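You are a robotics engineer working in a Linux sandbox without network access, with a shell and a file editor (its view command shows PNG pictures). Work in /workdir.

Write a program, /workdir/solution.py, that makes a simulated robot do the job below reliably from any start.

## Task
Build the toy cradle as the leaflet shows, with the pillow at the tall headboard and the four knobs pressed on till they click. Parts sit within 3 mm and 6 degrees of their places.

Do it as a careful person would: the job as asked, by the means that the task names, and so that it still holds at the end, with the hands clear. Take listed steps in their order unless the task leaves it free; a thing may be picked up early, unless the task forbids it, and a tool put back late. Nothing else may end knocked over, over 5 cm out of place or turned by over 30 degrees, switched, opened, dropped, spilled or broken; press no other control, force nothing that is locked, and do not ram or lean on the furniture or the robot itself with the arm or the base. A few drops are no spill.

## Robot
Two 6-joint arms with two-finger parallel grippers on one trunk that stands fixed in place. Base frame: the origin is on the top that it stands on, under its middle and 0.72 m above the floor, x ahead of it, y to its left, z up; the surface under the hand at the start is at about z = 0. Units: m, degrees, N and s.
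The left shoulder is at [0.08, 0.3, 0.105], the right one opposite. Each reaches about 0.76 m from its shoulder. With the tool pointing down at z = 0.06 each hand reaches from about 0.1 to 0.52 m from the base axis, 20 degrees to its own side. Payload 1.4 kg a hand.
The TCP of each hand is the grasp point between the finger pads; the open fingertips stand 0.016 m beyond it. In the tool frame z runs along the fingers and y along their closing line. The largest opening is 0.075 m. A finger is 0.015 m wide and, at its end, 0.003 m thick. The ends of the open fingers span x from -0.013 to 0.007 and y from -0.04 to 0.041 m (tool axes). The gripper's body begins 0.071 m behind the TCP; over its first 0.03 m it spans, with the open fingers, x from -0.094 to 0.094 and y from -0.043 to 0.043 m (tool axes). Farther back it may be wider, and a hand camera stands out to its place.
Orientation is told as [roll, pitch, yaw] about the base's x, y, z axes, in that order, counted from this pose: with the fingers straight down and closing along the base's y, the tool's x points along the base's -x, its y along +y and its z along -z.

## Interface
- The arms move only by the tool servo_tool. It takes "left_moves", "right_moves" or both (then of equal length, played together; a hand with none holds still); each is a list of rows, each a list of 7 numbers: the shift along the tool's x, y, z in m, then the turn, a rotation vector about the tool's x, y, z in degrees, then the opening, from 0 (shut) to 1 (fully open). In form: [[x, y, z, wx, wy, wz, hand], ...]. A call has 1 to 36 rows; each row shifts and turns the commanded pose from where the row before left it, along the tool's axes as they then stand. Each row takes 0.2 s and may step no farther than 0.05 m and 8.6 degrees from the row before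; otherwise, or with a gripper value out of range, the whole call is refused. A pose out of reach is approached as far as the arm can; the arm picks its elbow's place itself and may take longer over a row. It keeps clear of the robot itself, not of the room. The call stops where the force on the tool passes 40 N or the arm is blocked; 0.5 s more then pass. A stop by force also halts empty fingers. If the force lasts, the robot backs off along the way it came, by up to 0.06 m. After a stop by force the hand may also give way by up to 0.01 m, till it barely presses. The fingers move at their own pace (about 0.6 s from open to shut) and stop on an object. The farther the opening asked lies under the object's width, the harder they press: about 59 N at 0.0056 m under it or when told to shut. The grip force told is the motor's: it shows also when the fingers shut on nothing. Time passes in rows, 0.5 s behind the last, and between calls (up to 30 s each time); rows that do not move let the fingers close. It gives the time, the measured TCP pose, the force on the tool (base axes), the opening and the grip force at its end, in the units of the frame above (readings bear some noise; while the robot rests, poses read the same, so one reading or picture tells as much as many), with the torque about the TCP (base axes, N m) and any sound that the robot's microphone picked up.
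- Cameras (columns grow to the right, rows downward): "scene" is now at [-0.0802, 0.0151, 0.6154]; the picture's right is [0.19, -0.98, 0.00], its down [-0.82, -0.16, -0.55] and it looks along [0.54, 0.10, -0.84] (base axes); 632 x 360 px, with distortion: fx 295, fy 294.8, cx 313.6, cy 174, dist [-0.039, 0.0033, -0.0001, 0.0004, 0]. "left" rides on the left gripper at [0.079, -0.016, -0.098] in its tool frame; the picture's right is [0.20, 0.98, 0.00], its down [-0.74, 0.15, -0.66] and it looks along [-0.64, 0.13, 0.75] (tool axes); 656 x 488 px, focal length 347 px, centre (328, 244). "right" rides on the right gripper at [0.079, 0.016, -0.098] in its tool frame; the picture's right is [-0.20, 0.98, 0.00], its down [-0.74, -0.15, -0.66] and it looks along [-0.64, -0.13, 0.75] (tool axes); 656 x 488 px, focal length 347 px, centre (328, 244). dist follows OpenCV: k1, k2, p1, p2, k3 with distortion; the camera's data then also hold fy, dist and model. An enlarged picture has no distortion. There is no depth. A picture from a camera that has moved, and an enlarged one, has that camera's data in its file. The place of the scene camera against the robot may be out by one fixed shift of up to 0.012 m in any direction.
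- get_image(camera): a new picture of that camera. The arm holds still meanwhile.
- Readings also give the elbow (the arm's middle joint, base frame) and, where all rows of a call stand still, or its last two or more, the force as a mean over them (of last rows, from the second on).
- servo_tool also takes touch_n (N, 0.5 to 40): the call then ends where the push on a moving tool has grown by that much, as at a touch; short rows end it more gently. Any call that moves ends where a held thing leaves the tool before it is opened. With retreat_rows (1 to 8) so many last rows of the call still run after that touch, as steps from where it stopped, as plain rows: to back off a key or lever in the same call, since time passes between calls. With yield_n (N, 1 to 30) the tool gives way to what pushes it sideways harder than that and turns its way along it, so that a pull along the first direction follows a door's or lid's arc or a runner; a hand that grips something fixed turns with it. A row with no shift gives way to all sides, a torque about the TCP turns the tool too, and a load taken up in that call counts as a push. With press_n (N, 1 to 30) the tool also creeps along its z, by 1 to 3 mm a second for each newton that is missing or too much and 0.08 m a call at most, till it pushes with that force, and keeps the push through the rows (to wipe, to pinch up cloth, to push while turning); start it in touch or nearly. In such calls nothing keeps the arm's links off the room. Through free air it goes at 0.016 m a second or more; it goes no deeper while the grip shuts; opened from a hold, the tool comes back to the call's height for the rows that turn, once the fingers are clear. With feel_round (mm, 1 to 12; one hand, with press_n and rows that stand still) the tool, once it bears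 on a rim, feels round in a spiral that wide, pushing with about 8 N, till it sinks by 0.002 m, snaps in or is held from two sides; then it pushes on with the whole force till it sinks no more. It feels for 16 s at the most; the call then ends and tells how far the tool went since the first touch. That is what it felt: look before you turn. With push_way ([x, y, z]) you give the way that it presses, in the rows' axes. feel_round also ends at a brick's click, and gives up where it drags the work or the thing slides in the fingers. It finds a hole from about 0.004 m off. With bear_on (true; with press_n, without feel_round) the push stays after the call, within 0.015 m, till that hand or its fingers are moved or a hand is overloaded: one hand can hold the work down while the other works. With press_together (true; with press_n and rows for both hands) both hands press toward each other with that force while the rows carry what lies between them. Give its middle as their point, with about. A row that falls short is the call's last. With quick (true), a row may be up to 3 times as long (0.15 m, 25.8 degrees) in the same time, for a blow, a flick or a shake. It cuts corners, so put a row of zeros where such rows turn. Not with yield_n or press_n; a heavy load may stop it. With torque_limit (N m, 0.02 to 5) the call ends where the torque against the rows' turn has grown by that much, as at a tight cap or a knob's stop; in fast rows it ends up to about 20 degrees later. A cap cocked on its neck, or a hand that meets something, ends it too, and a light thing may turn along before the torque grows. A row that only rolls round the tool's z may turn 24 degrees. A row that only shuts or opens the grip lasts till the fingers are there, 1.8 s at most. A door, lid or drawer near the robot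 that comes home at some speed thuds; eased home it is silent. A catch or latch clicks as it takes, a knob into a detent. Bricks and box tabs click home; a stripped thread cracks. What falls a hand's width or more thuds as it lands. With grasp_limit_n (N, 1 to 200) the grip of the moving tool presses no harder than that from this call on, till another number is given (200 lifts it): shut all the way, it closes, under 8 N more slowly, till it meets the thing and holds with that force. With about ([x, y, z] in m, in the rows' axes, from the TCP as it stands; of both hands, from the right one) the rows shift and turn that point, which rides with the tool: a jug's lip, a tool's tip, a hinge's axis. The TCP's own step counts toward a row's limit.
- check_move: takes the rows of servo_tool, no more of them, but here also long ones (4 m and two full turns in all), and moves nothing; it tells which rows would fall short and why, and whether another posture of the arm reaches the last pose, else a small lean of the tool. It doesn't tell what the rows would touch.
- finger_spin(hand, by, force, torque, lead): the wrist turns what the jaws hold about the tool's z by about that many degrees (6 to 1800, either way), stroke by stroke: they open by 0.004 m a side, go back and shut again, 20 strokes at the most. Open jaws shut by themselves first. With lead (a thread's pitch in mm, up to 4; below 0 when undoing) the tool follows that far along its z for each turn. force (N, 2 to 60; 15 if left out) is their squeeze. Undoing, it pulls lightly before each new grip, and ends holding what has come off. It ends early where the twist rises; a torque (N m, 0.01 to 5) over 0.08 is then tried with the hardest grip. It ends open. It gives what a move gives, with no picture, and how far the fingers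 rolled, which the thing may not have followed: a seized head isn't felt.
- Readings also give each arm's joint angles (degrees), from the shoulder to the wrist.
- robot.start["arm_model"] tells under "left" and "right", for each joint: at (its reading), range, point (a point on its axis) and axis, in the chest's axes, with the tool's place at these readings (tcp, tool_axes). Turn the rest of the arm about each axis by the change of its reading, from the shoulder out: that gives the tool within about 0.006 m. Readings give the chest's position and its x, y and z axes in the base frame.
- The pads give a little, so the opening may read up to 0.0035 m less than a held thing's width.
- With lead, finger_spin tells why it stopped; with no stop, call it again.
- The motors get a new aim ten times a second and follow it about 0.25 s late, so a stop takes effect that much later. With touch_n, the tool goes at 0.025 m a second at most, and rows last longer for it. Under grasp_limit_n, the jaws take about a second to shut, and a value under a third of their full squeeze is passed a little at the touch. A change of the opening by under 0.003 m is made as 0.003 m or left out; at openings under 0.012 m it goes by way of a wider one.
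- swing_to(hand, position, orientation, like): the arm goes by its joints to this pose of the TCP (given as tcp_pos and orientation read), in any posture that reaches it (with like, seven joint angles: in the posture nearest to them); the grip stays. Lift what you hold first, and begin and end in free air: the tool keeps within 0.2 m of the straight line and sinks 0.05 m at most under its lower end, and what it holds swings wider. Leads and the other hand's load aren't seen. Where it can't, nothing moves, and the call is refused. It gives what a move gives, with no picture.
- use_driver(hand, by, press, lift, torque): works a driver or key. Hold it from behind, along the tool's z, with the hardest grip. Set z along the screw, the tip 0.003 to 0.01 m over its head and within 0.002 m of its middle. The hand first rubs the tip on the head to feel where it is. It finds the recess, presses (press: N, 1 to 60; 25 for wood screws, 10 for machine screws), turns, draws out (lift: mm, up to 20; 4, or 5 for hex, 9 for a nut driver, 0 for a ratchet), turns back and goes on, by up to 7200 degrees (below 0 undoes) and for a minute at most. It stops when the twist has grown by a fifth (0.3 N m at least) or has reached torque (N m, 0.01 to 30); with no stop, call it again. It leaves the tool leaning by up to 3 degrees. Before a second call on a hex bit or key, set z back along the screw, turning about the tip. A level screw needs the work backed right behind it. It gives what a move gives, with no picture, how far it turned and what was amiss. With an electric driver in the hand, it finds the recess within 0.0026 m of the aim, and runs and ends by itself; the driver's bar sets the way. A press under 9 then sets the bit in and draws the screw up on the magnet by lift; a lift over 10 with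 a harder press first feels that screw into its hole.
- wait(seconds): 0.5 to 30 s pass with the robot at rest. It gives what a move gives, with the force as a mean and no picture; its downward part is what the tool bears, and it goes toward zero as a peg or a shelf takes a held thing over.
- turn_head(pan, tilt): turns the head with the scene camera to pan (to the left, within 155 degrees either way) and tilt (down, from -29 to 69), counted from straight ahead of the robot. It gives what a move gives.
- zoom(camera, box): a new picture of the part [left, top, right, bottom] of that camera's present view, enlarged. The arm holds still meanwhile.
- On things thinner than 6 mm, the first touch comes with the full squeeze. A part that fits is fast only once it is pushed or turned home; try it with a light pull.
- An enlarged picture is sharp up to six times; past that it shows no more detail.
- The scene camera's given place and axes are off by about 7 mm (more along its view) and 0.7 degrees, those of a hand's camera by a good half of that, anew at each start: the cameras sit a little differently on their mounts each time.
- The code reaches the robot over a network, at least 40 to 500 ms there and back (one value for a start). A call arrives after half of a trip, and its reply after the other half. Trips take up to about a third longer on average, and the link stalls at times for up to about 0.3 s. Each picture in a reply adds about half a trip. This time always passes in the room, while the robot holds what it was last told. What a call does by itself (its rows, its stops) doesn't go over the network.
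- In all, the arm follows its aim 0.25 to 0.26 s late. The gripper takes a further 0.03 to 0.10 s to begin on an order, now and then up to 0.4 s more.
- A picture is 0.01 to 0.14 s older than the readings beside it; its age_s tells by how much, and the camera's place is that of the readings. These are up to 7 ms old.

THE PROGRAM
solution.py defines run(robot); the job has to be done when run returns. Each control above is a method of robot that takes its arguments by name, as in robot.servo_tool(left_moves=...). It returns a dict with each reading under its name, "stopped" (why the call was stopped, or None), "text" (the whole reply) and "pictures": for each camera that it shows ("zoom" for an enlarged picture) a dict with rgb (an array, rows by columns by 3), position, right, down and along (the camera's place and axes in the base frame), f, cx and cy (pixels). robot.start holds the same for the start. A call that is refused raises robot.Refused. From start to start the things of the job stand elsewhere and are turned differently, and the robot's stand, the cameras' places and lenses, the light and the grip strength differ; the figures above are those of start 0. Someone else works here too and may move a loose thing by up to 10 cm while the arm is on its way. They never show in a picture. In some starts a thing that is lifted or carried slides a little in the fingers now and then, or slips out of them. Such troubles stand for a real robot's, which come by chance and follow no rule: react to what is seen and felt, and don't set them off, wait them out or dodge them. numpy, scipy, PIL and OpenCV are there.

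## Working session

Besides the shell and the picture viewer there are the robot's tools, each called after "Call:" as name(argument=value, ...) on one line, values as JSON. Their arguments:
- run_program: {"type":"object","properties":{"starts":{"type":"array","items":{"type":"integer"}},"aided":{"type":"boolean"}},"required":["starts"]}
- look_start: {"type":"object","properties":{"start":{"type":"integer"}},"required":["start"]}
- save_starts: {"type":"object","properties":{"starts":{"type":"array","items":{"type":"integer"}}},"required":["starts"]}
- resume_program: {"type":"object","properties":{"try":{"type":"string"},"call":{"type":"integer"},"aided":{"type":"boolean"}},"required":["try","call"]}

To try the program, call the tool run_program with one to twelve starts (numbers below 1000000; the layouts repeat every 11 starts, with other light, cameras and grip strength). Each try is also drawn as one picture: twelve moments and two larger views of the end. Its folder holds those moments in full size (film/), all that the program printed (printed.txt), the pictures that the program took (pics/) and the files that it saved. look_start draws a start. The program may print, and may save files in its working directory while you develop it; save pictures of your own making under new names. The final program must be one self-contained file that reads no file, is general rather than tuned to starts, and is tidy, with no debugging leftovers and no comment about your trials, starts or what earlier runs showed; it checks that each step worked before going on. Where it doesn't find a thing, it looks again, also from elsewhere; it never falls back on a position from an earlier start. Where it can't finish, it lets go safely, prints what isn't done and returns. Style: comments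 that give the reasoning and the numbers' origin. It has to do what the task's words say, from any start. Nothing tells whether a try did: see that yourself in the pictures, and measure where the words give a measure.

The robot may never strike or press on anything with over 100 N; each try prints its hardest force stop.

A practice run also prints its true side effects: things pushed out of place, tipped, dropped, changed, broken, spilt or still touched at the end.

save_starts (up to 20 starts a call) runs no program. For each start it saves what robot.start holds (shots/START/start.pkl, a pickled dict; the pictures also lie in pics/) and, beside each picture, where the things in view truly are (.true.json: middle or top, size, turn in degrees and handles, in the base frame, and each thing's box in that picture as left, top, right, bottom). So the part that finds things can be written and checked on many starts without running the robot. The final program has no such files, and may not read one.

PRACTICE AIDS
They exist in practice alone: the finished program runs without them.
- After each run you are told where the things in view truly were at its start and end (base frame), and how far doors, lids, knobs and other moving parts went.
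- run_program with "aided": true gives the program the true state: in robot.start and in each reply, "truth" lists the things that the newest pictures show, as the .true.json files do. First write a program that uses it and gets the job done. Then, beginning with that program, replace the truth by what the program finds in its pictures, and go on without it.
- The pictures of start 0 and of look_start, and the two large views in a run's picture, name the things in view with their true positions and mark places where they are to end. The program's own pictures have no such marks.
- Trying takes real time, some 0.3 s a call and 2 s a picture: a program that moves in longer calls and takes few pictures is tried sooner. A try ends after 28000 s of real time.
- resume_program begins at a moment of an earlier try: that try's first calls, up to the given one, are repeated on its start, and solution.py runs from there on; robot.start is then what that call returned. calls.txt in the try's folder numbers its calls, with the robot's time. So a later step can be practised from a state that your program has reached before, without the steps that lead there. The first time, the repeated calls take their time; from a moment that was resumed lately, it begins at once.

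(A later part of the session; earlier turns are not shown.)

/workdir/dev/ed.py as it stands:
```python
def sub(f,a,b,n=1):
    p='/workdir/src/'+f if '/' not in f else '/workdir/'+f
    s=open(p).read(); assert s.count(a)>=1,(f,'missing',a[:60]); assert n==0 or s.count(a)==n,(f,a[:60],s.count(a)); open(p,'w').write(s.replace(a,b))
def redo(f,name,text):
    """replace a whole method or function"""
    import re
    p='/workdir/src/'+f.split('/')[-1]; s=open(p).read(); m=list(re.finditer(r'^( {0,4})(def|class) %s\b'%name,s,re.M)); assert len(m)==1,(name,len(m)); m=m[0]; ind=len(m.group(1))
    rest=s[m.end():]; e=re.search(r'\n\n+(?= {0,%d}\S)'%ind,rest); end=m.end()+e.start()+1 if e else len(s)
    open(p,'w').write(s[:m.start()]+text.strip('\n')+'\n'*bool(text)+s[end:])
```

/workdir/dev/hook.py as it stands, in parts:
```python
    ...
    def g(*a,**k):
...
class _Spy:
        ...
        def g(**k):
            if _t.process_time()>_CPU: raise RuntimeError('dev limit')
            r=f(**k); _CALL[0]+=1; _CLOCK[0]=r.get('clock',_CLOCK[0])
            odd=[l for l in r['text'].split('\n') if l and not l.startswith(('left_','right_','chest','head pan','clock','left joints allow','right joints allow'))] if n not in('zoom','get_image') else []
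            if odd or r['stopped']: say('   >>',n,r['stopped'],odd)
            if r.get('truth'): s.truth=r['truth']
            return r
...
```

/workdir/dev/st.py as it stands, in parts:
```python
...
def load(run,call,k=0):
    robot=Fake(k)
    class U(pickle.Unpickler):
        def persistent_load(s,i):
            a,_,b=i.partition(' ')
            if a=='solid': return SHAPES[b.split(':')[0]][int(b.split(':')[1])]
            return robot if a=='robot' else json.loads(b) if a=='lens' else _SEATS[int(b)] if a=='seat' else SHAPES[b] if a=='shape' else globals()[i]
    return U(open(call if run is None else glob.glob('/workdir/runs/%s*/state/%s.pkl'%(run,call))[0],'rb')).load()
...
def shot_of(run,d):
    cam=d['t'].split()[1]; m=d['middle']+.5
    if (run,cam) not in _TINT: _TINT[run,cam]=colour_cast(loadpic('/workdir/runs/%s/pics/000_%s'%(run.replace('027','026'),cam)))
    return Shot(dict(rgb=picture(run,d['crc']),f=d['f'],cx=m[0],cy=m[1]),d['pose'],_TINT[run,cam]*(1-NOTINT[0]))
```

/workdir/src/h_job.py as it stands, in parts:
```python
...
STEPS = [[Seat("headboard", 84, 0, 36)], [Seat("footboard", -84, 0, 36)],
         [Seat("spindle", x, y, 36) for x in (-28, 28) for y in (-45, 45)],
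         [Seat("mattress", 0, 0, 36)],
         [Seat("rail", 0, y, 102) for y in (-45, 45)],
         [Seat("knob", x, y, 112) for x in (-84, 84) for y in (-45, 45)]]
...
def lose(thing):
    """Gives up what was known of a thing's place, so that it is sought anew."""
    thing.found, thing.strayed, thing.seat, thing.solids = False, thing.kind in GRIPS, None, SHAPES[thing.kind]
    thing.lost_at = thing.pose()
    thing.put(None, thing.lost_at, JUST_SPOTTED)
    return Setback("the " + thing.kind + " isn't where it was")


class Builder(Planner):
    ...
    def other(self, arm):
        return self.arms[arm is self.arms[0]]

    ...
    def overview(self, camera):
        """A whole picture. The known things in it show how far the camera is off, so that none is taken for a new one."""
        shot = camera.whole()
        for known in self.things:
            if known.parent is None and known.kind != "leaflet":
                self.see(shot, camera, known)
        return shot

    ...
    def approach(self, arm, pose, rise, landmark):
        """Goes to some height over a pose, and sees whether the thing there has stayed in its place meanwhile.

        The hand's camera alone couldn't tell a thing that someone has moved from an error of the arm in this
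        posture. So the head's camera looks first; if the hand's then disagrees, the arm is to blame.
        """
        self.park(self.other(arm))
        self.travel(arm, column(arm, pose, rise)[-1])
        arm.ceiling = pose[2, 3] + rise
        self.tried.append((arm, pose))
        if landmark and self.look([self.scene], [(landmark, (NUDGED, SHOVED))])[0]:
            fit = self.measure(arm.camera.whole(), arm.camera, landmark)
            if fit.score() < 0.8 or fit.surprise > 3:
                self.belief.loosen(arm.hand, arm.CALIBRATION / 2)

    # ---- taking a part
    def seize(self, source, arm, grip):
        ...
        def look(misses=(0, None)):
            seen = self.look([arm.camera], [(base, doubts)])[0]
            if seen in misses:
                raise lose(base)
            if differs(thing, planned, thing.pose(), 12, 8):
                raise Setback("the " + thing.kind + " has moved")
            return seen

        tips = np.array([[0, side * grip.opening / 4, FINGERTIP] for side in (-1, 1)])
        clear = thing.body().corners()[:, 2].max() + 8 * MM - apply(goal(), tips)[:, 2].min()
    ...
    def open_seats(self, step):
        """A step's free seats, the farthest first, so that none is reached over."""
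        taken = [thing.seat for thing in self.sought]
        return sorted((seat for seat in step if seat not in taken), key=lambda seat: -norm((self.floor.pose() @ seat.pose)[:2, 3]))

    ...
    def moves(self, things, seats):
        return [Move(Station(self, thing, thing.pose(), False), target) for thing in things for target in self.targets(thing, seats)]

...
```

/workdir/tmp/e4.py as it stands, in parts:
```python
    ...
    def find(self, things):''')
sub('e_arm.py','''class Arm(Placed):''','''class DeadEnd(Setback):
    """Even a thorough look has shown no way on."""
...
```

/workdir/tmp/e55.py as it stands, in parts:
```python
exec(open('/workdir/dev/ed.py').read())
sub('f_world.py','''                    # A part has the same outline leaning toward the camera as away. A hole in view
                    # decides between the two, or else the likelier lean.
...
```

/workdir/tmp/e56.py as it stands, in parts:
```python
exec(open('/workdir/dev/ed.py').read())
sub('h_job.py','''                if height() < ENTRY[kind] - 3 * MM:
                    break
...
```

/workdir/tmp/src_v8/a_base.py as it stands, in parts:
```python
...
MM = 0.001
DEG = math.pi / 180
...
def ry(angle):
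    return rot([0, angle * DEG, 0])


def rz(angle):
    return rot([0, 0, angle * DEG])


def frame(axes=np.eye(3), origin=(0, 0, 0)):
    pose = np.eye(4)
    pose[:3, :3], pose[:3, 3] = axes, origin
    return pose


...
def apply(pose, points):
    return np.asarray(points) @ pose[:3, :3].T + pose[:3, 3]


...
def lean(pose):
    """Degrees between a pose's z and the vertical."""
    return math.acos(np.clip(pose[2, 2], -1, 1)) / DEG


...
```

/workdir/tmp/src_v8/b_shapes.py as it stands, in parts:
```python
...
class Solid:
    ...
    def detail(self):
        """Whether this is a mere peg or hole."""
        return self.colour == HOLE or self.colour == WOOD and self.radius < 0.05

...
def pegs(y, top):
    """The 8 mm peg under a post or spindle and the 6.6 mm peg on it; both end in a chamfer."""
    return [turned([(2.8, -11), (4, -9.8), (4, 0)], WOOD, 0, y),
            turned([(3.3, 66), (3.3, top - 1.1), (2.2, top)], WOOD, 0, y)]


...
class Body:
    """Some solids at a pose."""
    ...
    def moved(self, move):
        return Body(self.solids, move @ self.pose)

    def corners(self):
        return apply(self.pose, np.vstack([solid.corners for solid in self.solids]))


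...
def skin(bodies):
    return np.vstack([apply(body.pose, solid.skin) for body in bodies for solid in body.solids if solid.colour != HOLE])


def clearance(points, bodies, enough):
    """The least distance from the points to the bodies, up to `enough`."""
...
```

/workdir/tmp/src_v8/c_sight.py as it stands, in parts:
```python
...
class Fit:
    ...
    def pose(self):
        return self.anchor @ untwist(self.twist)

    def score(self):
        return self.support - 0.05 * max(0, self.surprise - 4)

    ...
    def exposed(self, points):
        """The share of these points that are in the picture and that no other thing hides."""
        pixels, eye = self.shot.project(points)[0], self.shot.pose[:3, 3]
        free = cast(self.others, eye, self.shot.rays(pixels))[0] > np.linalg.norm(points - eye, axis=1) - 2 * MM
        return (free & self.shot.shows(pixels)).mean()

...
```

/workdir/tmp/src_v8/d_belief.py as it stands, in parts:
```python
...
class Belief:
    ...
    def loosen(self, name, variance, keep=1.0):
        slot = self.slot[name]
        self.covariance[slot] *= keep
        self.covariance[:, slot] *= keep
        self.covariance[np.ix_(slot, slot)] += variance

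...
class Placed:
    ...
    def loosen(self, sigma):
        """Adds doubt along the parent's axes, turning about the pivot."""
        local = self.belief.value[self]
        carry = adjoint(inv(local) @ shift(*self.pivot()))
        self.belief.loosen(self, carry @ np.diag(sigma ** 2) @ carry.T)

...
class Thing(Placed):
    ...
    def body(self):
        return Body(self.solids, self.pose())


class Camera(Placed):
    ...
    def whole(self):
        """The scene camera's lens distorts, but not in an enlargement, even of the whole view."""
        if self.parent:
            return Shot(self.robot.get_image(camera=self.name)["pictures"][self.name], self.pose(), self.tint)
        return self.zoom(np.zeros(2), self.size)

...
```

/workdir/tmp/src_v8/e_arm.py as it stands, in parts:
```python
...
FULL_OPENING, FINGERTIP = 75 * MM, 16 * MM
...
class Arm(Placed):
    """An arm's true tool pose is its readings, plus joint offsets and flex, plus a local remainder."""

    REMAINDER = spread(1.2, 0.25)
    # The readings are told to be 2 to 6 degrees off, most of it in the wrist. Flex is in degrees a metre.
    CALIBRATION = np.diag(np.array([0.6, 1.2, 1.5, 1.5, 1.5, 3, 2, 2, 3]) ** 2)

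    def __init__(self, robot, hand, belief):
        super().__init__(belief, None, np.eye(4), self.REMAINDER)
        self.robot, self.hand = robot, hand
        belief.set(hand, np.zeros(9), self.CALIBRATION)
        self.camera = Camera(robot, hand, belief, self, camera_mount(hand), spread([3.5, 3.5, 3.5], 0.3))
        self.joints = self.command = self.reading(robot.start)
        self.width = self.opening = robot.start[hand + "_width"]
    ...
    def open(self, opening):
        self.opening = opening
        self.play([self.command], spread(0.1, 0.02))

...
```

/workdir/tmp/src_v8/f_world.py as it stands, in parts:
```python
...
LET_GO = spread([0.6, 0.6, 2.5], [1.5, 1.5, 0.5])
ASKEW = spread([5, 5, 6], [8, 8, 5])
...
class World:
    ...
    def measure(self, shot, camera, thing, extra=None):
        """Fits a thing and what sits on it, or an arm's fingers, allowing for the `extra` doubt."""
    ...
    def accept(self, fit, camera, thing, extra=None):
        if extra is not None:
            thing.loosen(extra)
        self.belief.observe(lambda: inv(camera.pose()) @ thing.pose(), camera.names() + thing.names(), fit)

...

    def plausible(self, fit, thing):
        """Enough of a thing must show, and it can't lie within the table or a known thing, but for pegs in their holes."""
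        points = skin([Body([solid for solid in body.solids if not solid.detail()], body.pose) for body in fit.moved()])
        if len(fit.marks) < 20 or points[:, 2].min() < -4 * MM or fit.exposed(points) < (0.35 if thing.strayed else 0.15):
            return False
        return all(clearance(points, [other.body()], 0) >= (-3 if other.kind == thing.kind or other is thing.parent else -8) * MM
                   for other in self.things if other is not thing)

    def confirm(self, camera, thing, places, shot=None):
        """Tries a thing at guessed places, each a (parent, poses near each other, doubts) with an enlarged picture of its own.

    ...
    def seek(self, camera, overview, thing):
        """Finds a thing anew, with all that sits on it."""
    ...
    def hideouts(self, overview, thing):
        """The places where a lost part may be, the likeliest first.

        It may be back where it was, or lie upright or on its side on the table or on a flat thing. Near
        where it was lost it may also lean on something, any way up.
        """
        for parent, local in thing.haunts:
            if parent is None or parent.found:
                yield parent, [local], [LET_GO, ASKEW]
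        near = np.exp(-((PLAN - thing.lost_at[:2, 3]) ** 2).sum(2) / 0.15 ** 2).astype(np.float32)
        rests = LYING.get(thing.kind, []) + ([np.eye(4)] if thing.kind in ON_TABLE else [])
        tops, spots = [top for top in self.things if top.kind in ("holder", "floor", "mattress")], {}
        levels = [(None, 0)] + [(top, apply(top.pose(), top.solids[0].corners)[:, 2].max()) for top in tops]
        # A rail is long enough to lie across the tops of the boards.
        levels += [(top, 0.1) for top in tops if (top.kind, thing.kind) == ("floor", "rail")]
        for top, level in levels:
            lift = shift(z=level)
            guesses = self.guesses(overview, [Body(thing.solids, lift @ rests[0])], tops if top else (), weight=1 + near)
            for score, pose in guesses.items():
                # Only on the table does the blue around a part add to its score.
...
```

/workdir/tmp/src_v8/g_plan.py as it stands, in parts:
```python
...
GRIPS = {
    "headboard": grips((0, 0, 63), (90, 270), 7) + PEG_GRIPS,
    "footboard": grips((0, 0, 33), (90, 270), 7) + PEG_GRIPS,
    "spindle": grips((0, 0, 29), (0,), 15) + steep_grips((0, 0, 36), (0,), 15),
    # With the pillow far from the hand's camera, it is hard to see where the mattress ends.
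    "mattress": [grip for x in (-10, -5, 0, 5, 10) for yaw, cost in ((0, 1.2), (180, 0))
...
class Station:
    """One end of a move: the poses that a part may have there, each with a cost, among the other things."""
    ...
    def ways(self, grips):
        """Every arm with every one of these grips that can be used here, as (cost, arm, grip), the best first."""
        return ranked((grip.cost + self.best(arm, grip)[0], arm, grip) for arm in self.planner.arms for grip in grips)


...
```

```bash
cd /workdir && cat > tmp/e57.py <<'E'
exec(open('/workdir/dev/ed.py').read())
sub('e_arm.py','[0.6, 1.2, 1.5, 1.5, 1.5, 3, 2, 2, 3]','[1.3, 1.1, 1.3, 2.2, 1.4, 3, 2.5, 2, 3]')
sub('h_job.py','''            fit = self.measure(arm.camera.whole(), arm.camera, landmark)
            if fit.score() < 0.8 or fit.surprise > 3:
                self.belief.loosen(arm.hand, arm.CALIBRATION / 2)
''','''            shot = arm.camera.whole()
            for blame in (0, 0.5, 1):
                self.belief.loosen(arm.hand, blame * arm.CALIBRATION)
                fit = self.measure(shot, arm.camera, landmark)
                if len(fit.marks) < 20 and blame:
                    break
                if fit.score() > 0.8 and fit.surprise < 3 and len(fit.marks) >= 20:
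                    return self.accept(fit, arm.camera, landmark)
''')
E
python3 tmp/e57.py;  awk '$1>=580 && $1<=606' runs/045_start30/log.txt | grep -v "settle err" | cut -c1-150 | awk '!/sees/ || $9>0.85' | head -40; python3 mont.py tmp/m.png 2 1 $(ls runs/045_start30/pics/*zoom.png | tail -3) $(ls runs/045_start30/pics/*left.png | tail -1)
```

```text
 580 NOTE drop knob (388.3 197.0 166.2 yaw 47.8 lean 0.6)
 582 !! settle Setback the held thing left the tool 
 586       #436 scene sees floor n=168 sup 0.82 fill 0.91 sur 0.4 [-0.01 -0.04  0.    0.   -0.   -0.01]
 586       #437 scene sees holder n=49 sup 0.94 fill 0.96 sur 0.0 [-0.03  0.    0.    0.   -0.    0.  ]
 586       #438 scene sees knob n=7 sup 0.00 fill 1.00 sur 0.0 [0. 0. 0. 0. 0. 0.]
 586       see -> None knob
 586       #439 scene sees knob n=6 sup 0.00 fill 1.00 sur 0.0 [0. 0. 0. 0. 0. 0.]
 586       see -> None knob
 587       #440 scene sees knob n=39 sup 0.79 fill 0.93 sur 3.6 [ 0.84  0.81 -6.82 -1.32  1.49  0.02]
 587       #441 scene sees knob n=43 sup 0.65 fill 0.88 sur 1.2 [-0.58  4.17 -4.32 -0.4   2.91  0.55]
 587 guess [('0.54', '(397.0 495.0 0.0 yaw 66.0 lean 0.0)'), ('0.45', '(427.0 564.0 0.0 yaw 114.0 lean 0.0)'), ('0.37', '(223.0 528.0 0.0 yaw -6.0 lea
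 587 guess [('0.64', '(367.0 465.0 0.0 yaw 180.0 lean 0.0)'), ('0.43', '(283.0 498.0 0.0 yaw -24.0 lean 0.0)'), ('0.41', '(271.0 234.0 0.0 yaw 114.0 l
 587 guess [('0.65', '(385.0 480.0 0.0 yaw 24.0 lean 0.0)'), ('0.40', '(412.0 549.0 0.0 yaw 114.0 lean 0.0)'), ('0.39', '(292.0 513.0 0.0 yaw 102.0 le
 587 guess [('0.62', '(355.0 453.0 0.0 yaw -126.0 lean 0.0)'), ('0.46', '(379.0 513.0 0.0 yaw 114.0 lean 0.0)'), ('0.44', '(274.0 495.0 0.0 yaw -132.0
 588       #442 scene sees knob n=51 sup 0.25 fill 0.53 sur 2.8 [-3.22  9.58  4.23 33.95 16.12 -0.75]
 588       #443 scene sees knob n=37 sup 0.24 fill 0.46 sur 1.2 [ -0.98  -5.64  -4.05 -14.28   2.84  -2.77]
 588       #444 scene sees knob n=39 sup 0.31 fill 0.49 sur 3.3 [  2.82  -8.38   8.42 -46.21 -15.35  -3.64]
 588       #445 scene sees knob n=43 sup 0.33 fill 0.60 sur 7.8 [  9.12  -4.84  -4.77 -21.76 -28.7    0.29]
 588       #446 scene sees knob n=45 sup 0.24 fill 0.44 sur 1.6 [  0.32  -8.73  -5.12 -28.41  -3.09   1.25]
 588       #447 scene sees knob n=35 sup 0.31 fill 0.57 sur 5.4 [  6.2   11.44   7.82  43.24 -37.1   -0.75]
 588       #448 scene sees knob n=43 sup 0.26 fill 0.49 sur 1.5 [-1.58  6.94 -2.81 17.79  7.4   3.53]
 588       #449 scene sees knob n=51 sup 0.25 fill 0.53 sur 2.4 [-2.89  2.8   1.36 -7.14 18.13 -1.78]
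 588       #450 scene sees knob n=52 sup 0.19 fill 0.58 sur 1.7 [-2.03  3.78  0.61 18.72 10.02  6.01]
 588       #451 scene sees knob n=51 sup 0.22 fill 0.55 sur 1.8 [ 0.61  2.82 -2.6  28.32  4.92  8.97]
 588       #452 scene sees knob n=43 sup 0.14 fill 0.45 sur 1.5 [  1.65  -6.99  -4.45 -20.6    4.82 -12.94]
 588       #453 scene sees knob n=55 sup 0.11 fill 0.45 sur 3.6 [-2.05 10.97 -0.96 29.26  2.94  4.  ]
 588       #454 scene sees knob n=46 sup 0.17 fill 0.47 sur 1.9 [  0.79  -8.89  -1.72 -31.8   -0.21 -16.75]
 588       #455 scene sees knob n=44 sup 0.20 fill 0.45 sur 0.7 [ 2.52  0.29 -4.33 -4.77 -0.05 -2.67]
 588       #456 scene sees knob n=51 sup 0.24 fill 0.56 sur 2.9 [ -3.63  -1.43   0.16 -28.05  19.3  -13.6 ]
 588       #457 scene sees knob n=38 sup 0.34 fill 0.55 sur 2.5 [ -4.32  -3.28   1.29 -14.91  18.77  -9.73]
 588       #458 scene sees knob n=54 sup 0.28 fill 0.56 sur 1.5 [ 2.12  2.26 -0.31 13.56 -7.69  5.87]
 588       #459 scene sees knob n=53 sup 0.26 fill 0.55 sur 2.0 [ 3.79  0.22 -1.85 19.73 -8.09 19.55]
 588       #460 scene sees knob n=54 sup 0.19 fill 0.49 sur 2.9 [-0.17  2.08 -1.99 21.53 18.91 19.84]
 588       #461 scene sees knob n=51 sup 0.14 fill 0.41 sur 1.4 [ -6.37   3.9    3.59  -9.19   3.41 -12.28]
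 588       #462 scene sees knob n=51 sup 0.16 fill 0.40 sur 1.2 [ 8.75  0.54 -5.39  2.79 -3.31  3.43]
 588       #463 scene sees knob n=55 sup 0.09 fill 0.48 sur 0.9 [ 2.43  5.3  -1.97 -1.39  2.31  0.67]
 588       #464 scene sees knob n=54 sup 0.24 fill 0.48 sur 2.8 [ -3.95   4.18   0.61 -19.07  17.22 -15.09]
 588       #465 scene sees knob n=48 sup 0.25 fill 0.53 sur 2.3 [  1.25  -3.75   0.04 -25.74  -7.44 -14.14]
 588       #466 scene sees knob n=50 sup 0.22 fill 0.47 sur 2.6 [ -4.96  -2.23  -0.01  10.4  -15.18  -9.88]
 588       #467 scene sees knob n=50 sup 0.18 fill 0.48 sur 2.3 [ -2.02  -5.26  -0.02  13.29 -10.61   0.44]
```

View /workdir/tmp/m.png

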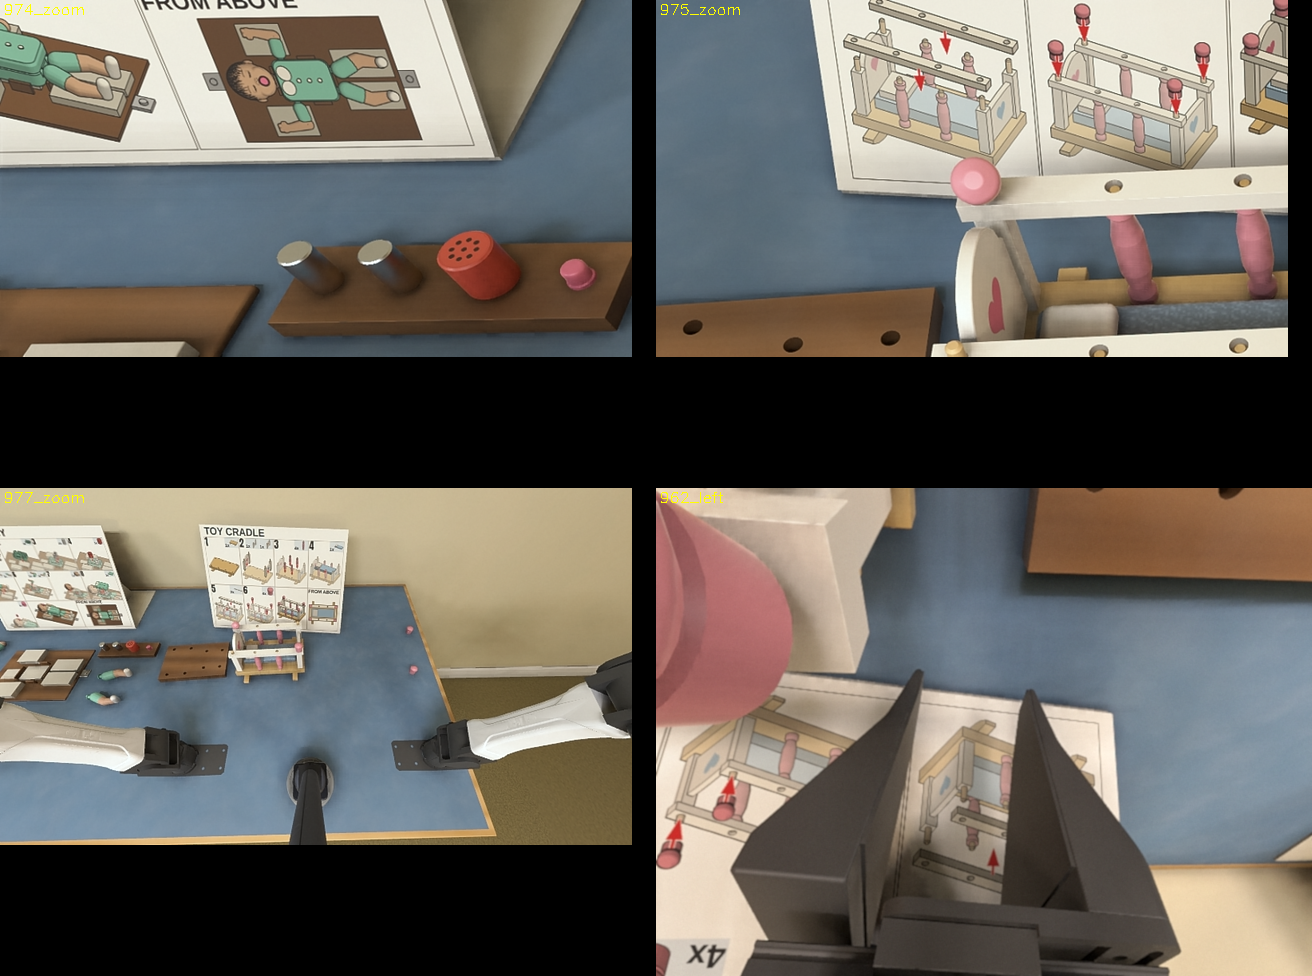

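```bash
cd /workdir && awk '$1>=580 && $1<=630' runs/045_start30/log.txt | grep -v "settle err\|guess" | cut -c1-150 | awk '!/sees/ || ($8>0.88 && $5=="knob") || $1>594' | grep -v "^ 6[01]. .*scene sees knob.*sup 0.[0-7]" | head -50; ls runs/045_start30/state | sort -n | tr '\n' ' '
```

```text
 580 NOTE drop knob (388.3 197.0 166.2 yaw 47.8 lean 0.6)
 582 !! settle Setback the held thing left the tool 
 586       see -> None knob
 586       see -> None knob
 594       #925 scene sees knob n=24 sup 0.92 fill 1.00 sur 1.0 [-6.52  0.22  6.66 10.28  3.04  7.  ]
 594       #932 scene sees knob n=29 sup 0.93 fill 1.00 sur 2.6 [ -0.3   -1.35   7.14  38.69 -15.95  13.1 ]
 594       #939 scene sees knob n=25 sup 0.96 fill 1.00 sur 2.0 [ -0.71  -4.79   2.07 -33.3  -12.12  -3.65]
 594       #945 scene sees knob n=24 sup 0.96 fill 1.00 sur 3.0 [ 14.39   1.77   3.02  16.5  -49.56  -2.01]
 594       #957 scene sees knob n=24 sup 1.00 fill 1.00 sur 1.1 [ -2.01  -2.54   4.81 -15.17  -8.18   0.93]
 594       #971 scene sees knob n=24 sup 1.00 fill 1.00 sur 2.9 [-16.75  -2.58   1.92 -16.35  48.18  -2.72]
 594       #973 scene sees knob n=24 sup 0.96 fill 1.00 sur 1.7 [-1.76 -1.94  5.61  6.85 27.71 -6.62]
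 594       #975 scene sees knob n=23 sup 0.96 fill 1.00 sur 1.2 [ 1.42  4.75  3.06 18.91  5.74  3.08]
 594       #979 scene sees knob n=23 sup 0.96 fill 1.00 sur 3.7 [-18.31   2.3    2.79  -2.28  65.06   0.85]
 594 seek knob True (463.1 228.4 41.2 yaw 116.0 lean 40.2)
 595 stopover 5.298644773187623
 595 PICK knob left cost 4.0 tilt -20 at [0.  0.  9.5] (463.1 228.4 41.2 yaw 116.0 lean 40.2)
 597       #982 scene sees knob n=22 sup 1.00 fill 1.00 sur 0.5 [-0.23  0.06  0.91 -0.69  0.05  0.91]
 598       #983 left sees knob n=35 sup 0.11 fill 0.35 sur 1.9 [ 2.97 -3.37 -6.02  0.34  0.32 -0.35]
 599       #984 left sees knob n=34 sup 0.24 fill 0.10 sur 1.1 [-8.84 -3.62  3.61 -0.96  0.9   2.68]
 599       #985 left sees knob n=34 sup 0.09 fill 0.10 sur 0.9 +3 [-7.37 -3.   -2.73  0.05  1.4   0.18]
 599       #986 left sees knob n=28 sup 0.29 fill 0.09 sur 0.9 +15 [ -7.38  -3.08 -10.87   0.36   0.16   0.32]
 599       #987 left sees knob n=35 sup 0.29 fill 0.08 sur 2.0 +0 [ -8.79  -3.97 -12.04  -3.68   6.02  -3.15]
 599       #988 left sees knob n=34 sup 0.24 fill 0.08 sur 1.8 +5 [ -9.88  -4.14 -10.82  -2.6    9.03  -0.63]
 599       see -> 0.0 knob
 602       #989 left sees knob n=33 sup 0.42 fill 0.24 sur 1.5 [-6.96  1.15 -7.41  0.03  1.    0.41]
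 602       #990 left sees knob n=36 sup 0.28 fill 0.24 sur 1.4 +3 [-7.1   1.09 -6.65  0.06  0.8   1.03]
 602       #991 left sees knob n=36 sup 0.31 fill 0.24 sur 0.9 +15 [-6.32  0.91 -8.43 -0.57 -1.32  2.95]
 602       #992 left sees knob n=33 sup 0.42 fill 0.25 sur 1.5 +0 [-6.69  0.36 -7.42 -2.08  0.37 -1.56]
 602       #993 left sees knob n=31 sup 0.42 fill 0.24 sur 1.2 +5 [-6.84  0.76 -7.42 -0.84  0.6   1.25]
 602       see -> 0.0 knob
 602 !! seize Setback the knob isn't where it was 
 607       #994 scene sees floor n=167 sup 0.82 fill 0.91 sur 0.4 [-0.01 -0.04  0.    0.   -0.   -0.01]
 607       #995 scene sees holder n=49 sup 0.96 fill 0.96 sur 0.1 [ 0.01 -0.01  0.    0.   -0.   -0.02]
 607       see -> None knob
 607       see -> None knob
 615       #1482 scene sees knob n=20 sup 0.85 fill 1.00 sur 0.9 [ 6.69  1.63  5.31 -2.19  2.81 -6.08]
 615       #1483 scene sees knob n=24 sup 0.92 fill 1.00 sur 1.2 [-9.35 -0.63  7.75  9.35 -1.63 -1.36]
 615       #1484 scene sees knob n=27 sup 0.93 fill 1.00 sur 2.5 [ -0.12  -0.9    8.41 -41.49  10.66   2.27]
 615       #1492 scene sees knob n=22 sup 0.86 fill 1.00 sur 0.8 [ 1.9  -0.93 -3.06 -5.51  6.83 -9.36]
 615       #1497 scene sees knob n=24 sup 0.92 fill 1.00 sur 2.0 [  1.08  -9.66  -0.48 -31.96 -11.34  -9.35]
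 615       #1501 scene sees knob n=24 sup 0.88 fill 1.00 sur 1.0 [-1.58 -8.96 -1.68 -7.18 -0.31 12.05]
 615       #1503 scene sees knob n=24 sup 0.92 fill 1.00 sur 2.9 [ 15.95   4.58   2.61  13.46 -49.9    3.31]
 615       #1504 scene sees knob n=27 sup 0.81 fill 0.91 sur 1.4 [ -8.01  -3.94  -3.6  -18.5   -1.57 -10.78]
 615       #1505 scene sees knob n=22 sup 1.00 fill 1.00 sur 2.2 [-1.07 10.19  0.77 36.93 12.14 -9.48]
 615       #1506 scene sees knob n=26 sup 0.85 fill 1.00 sur 1.2 [  5.75   1.92  -1.01   2.9  -20.59   1.72]
 615       #1512 scene sees knob n=22 sup 0.91 fill 1.00 sur 2.3 [ -1.39  -4.99   2.02 -36.86  18.49   1.33]
 615       #1514 scene sees knob n=22 sup 0.91 fill 1.00 sur 1.3 [ 2.83 -5.27 12.63 -6.45 -9.49 -4.99]
 615       #1515 scene sees knob n=24 sup 1.00 fill 1.00 sur 1.2 [  1.5   -5.03   0.44 -19.21  -7.62  -1.04]
 615       #1523 scene sees knob n=27 sup 0.81 fill 1.00 sur 1.2 [-5.7  -2.1  -1.02 -5.47 20.03 -7.3 ]
 615       #1528 scene sees knob n=23 sup 0.83 fill 1.00 sur 0.7 [-0.28  3.53 -0.93  6.89  5.29 -7.96]
18.pkl 67.pkl 98.pkl 124.pkl 167.pkl 211.pkl 252.pkl 297.pkl 327.pkl 359.pkl 405.pkl 452.pkl 479.pkl 528.pkl 554.pkl 584.pkl 605.pkl 630.pkl 651.pkl 672.pkl 693.pkl 714.pkl 735.pkl 760.pkl 785.pkl 810.pkl 831.pkl 852.pkl 873.pkl 898.pkl 
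```

```bash
cd /workdir && cat > tmp/e58.py <<'E'
exec(open('/workdir/dev/ed.py').read())
sub('f_world.py','''                yield parent, [local], [LET_GO, ASKEW]
''','''                yield parent, [local], [LET_GO, ASKEW]
                cocked = [frame(rz(turn) @ ry(30) @ rz(-turn), (0, 0, 5 * MM)) for turn in range(0, 360, 60)]
                yield parent, [local @ tilt for tilt in cocked], [ASKEW]
''')
sub('f_world.py','''        It may be back where it was, or lie upright or on its side on the table or on a flat thing. Near
        where it was lost it may also lean on something, any way up.''','''        It may be back where it was or hang cocked there, or lie upright or on its side on the table or on
        a flat thing. Near where it was lost it may also lean on something, any way up.''')
redo('f_world.py','plausible','''
    def plausible(self, fit, thing):
        """Enough of a thing must show. It can't float, nor lie within the table or a known thing, but for its pegs."""
        points = skin([Body([solid for solid in body.solids if not solid.detail()], body.pose) for body in fit.moved()])
        if len(fit.marks) < 20 or points[:, 2].min() < -4 * MM or fit.exposed(points) < (0.35 if thing.strayed else 0.15):
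            return False
        gaps = {other: clearance(points, [other.body()], 0.02) for other in self.things if other is not thing}
        return min(points[:, 2].min(), *gaps.values(), 1) < 12 * MM and all(
            gap >= (-3 if other.kind == thing.kind or other is thing.parent else -8) * MM for other, gap in gaps.items())
''')
sub('h_job.py','''            if seen in misses:
                raise lose(base)
''','''            if seen in misses:
                misled, setback = base.strayed, lose(base)
                if misled:
                    # The head's camera would only make the same mistake again.
                    self.seek(arm.camera, self.overview(arm.camera), base)
                raise setback
''')
E
python3 tmp/e58.py; cat > tmp/t6.py <<'E'
exec(open('/workdir/dev/off.py').read()); exec(open('/workdir/dev/st.py').read())
def gg(g): h=g.hold; return '%.0f@%s'%(math.acos(np.clip(-h[2,2],-1,1))/DEG*(1 if h[2,0]<0 else -1),(apply(h,[0,0,FINGERTIP])*1000).round())
run='045_start30'; w=load(run,584); t=[t for t in w.sought if t.kind=='knob' and not t.found][0]; w.tried=[]
o=shot_of(run,load(None,'/workdir/runs/%s/fits/436.pkl'%run)); o.pose=w.scene.pose()
z=shot_of(run,load(None,'/workdir/runs/%s/fits/440.pkl'%run))
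t0=time.time(); print(w.confirm(w.scene,t,w.hideouts(o,t),z),t.body().corners().mean(0)*1000,lean(t.pose()),t.parent,time.time()-t0)
s=Station(w,t,t.pose(),False); print([('%.1f'%c,a.hand,gg(g)) for c,a,g in s.ways(GRIPS['knob'])][:6]); print([m.cost for m in w.moves([t],w.open_seats(STEPS[5]))])
E
python3 tmp/t6.py
```

```text
True [485.31 241.85  19.26] 43.830120532552826 None 9.916681051254272
[('1.8', 'left', '-10@[ 0.  0. 10.]'), ('3.0', 'left', '-20@[ 0.  0. 10.]')]
[np.float64(4.978924249931103), np.float64(6.438344688939457), np.float64(4.891146151228062)]
```

```bash
cd /workdir && ls && cat dev/inject.json && ls dev && wc -l src/*.py
```

```text
build.py
dev
lg
mont.py
pics
runs
shots
sm
solution.py
src
start0
tmp
{"until": 1}__pycache__
an1.py
an2.py
an3.py
an4.py
an5.py
an6.py
an7.py
dv.py
ed.py
hook.py
hook2.py
inject.json
inject.py
kin.py
mont.py
off.py
plot.py
refine.py
st.py
t1.py
t2.py
t3.py
t4.py
t5.py
t6.py
t7.py
t8.py
t9.py
t_all.py
t_cast.py
t_cast2.py
t_col.py
t_mat.py
t_mat2.py
t_mat3.py
t_plan.py
t_plan2.py
t_rel.py
t_seek.py
x_mat.py
x_shake.py
x_shots.py
x_stroke.py
x_survey.py
   148 src/a_base.py
   202 src/b_shapes.py
   295 src/c_sight.py
   151 src/d_belief.py
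   160 src/e_arm.py
   246 src/f_world.py
   280 src/g_plan.py
   630 src/h_job.py
  2112 total
```

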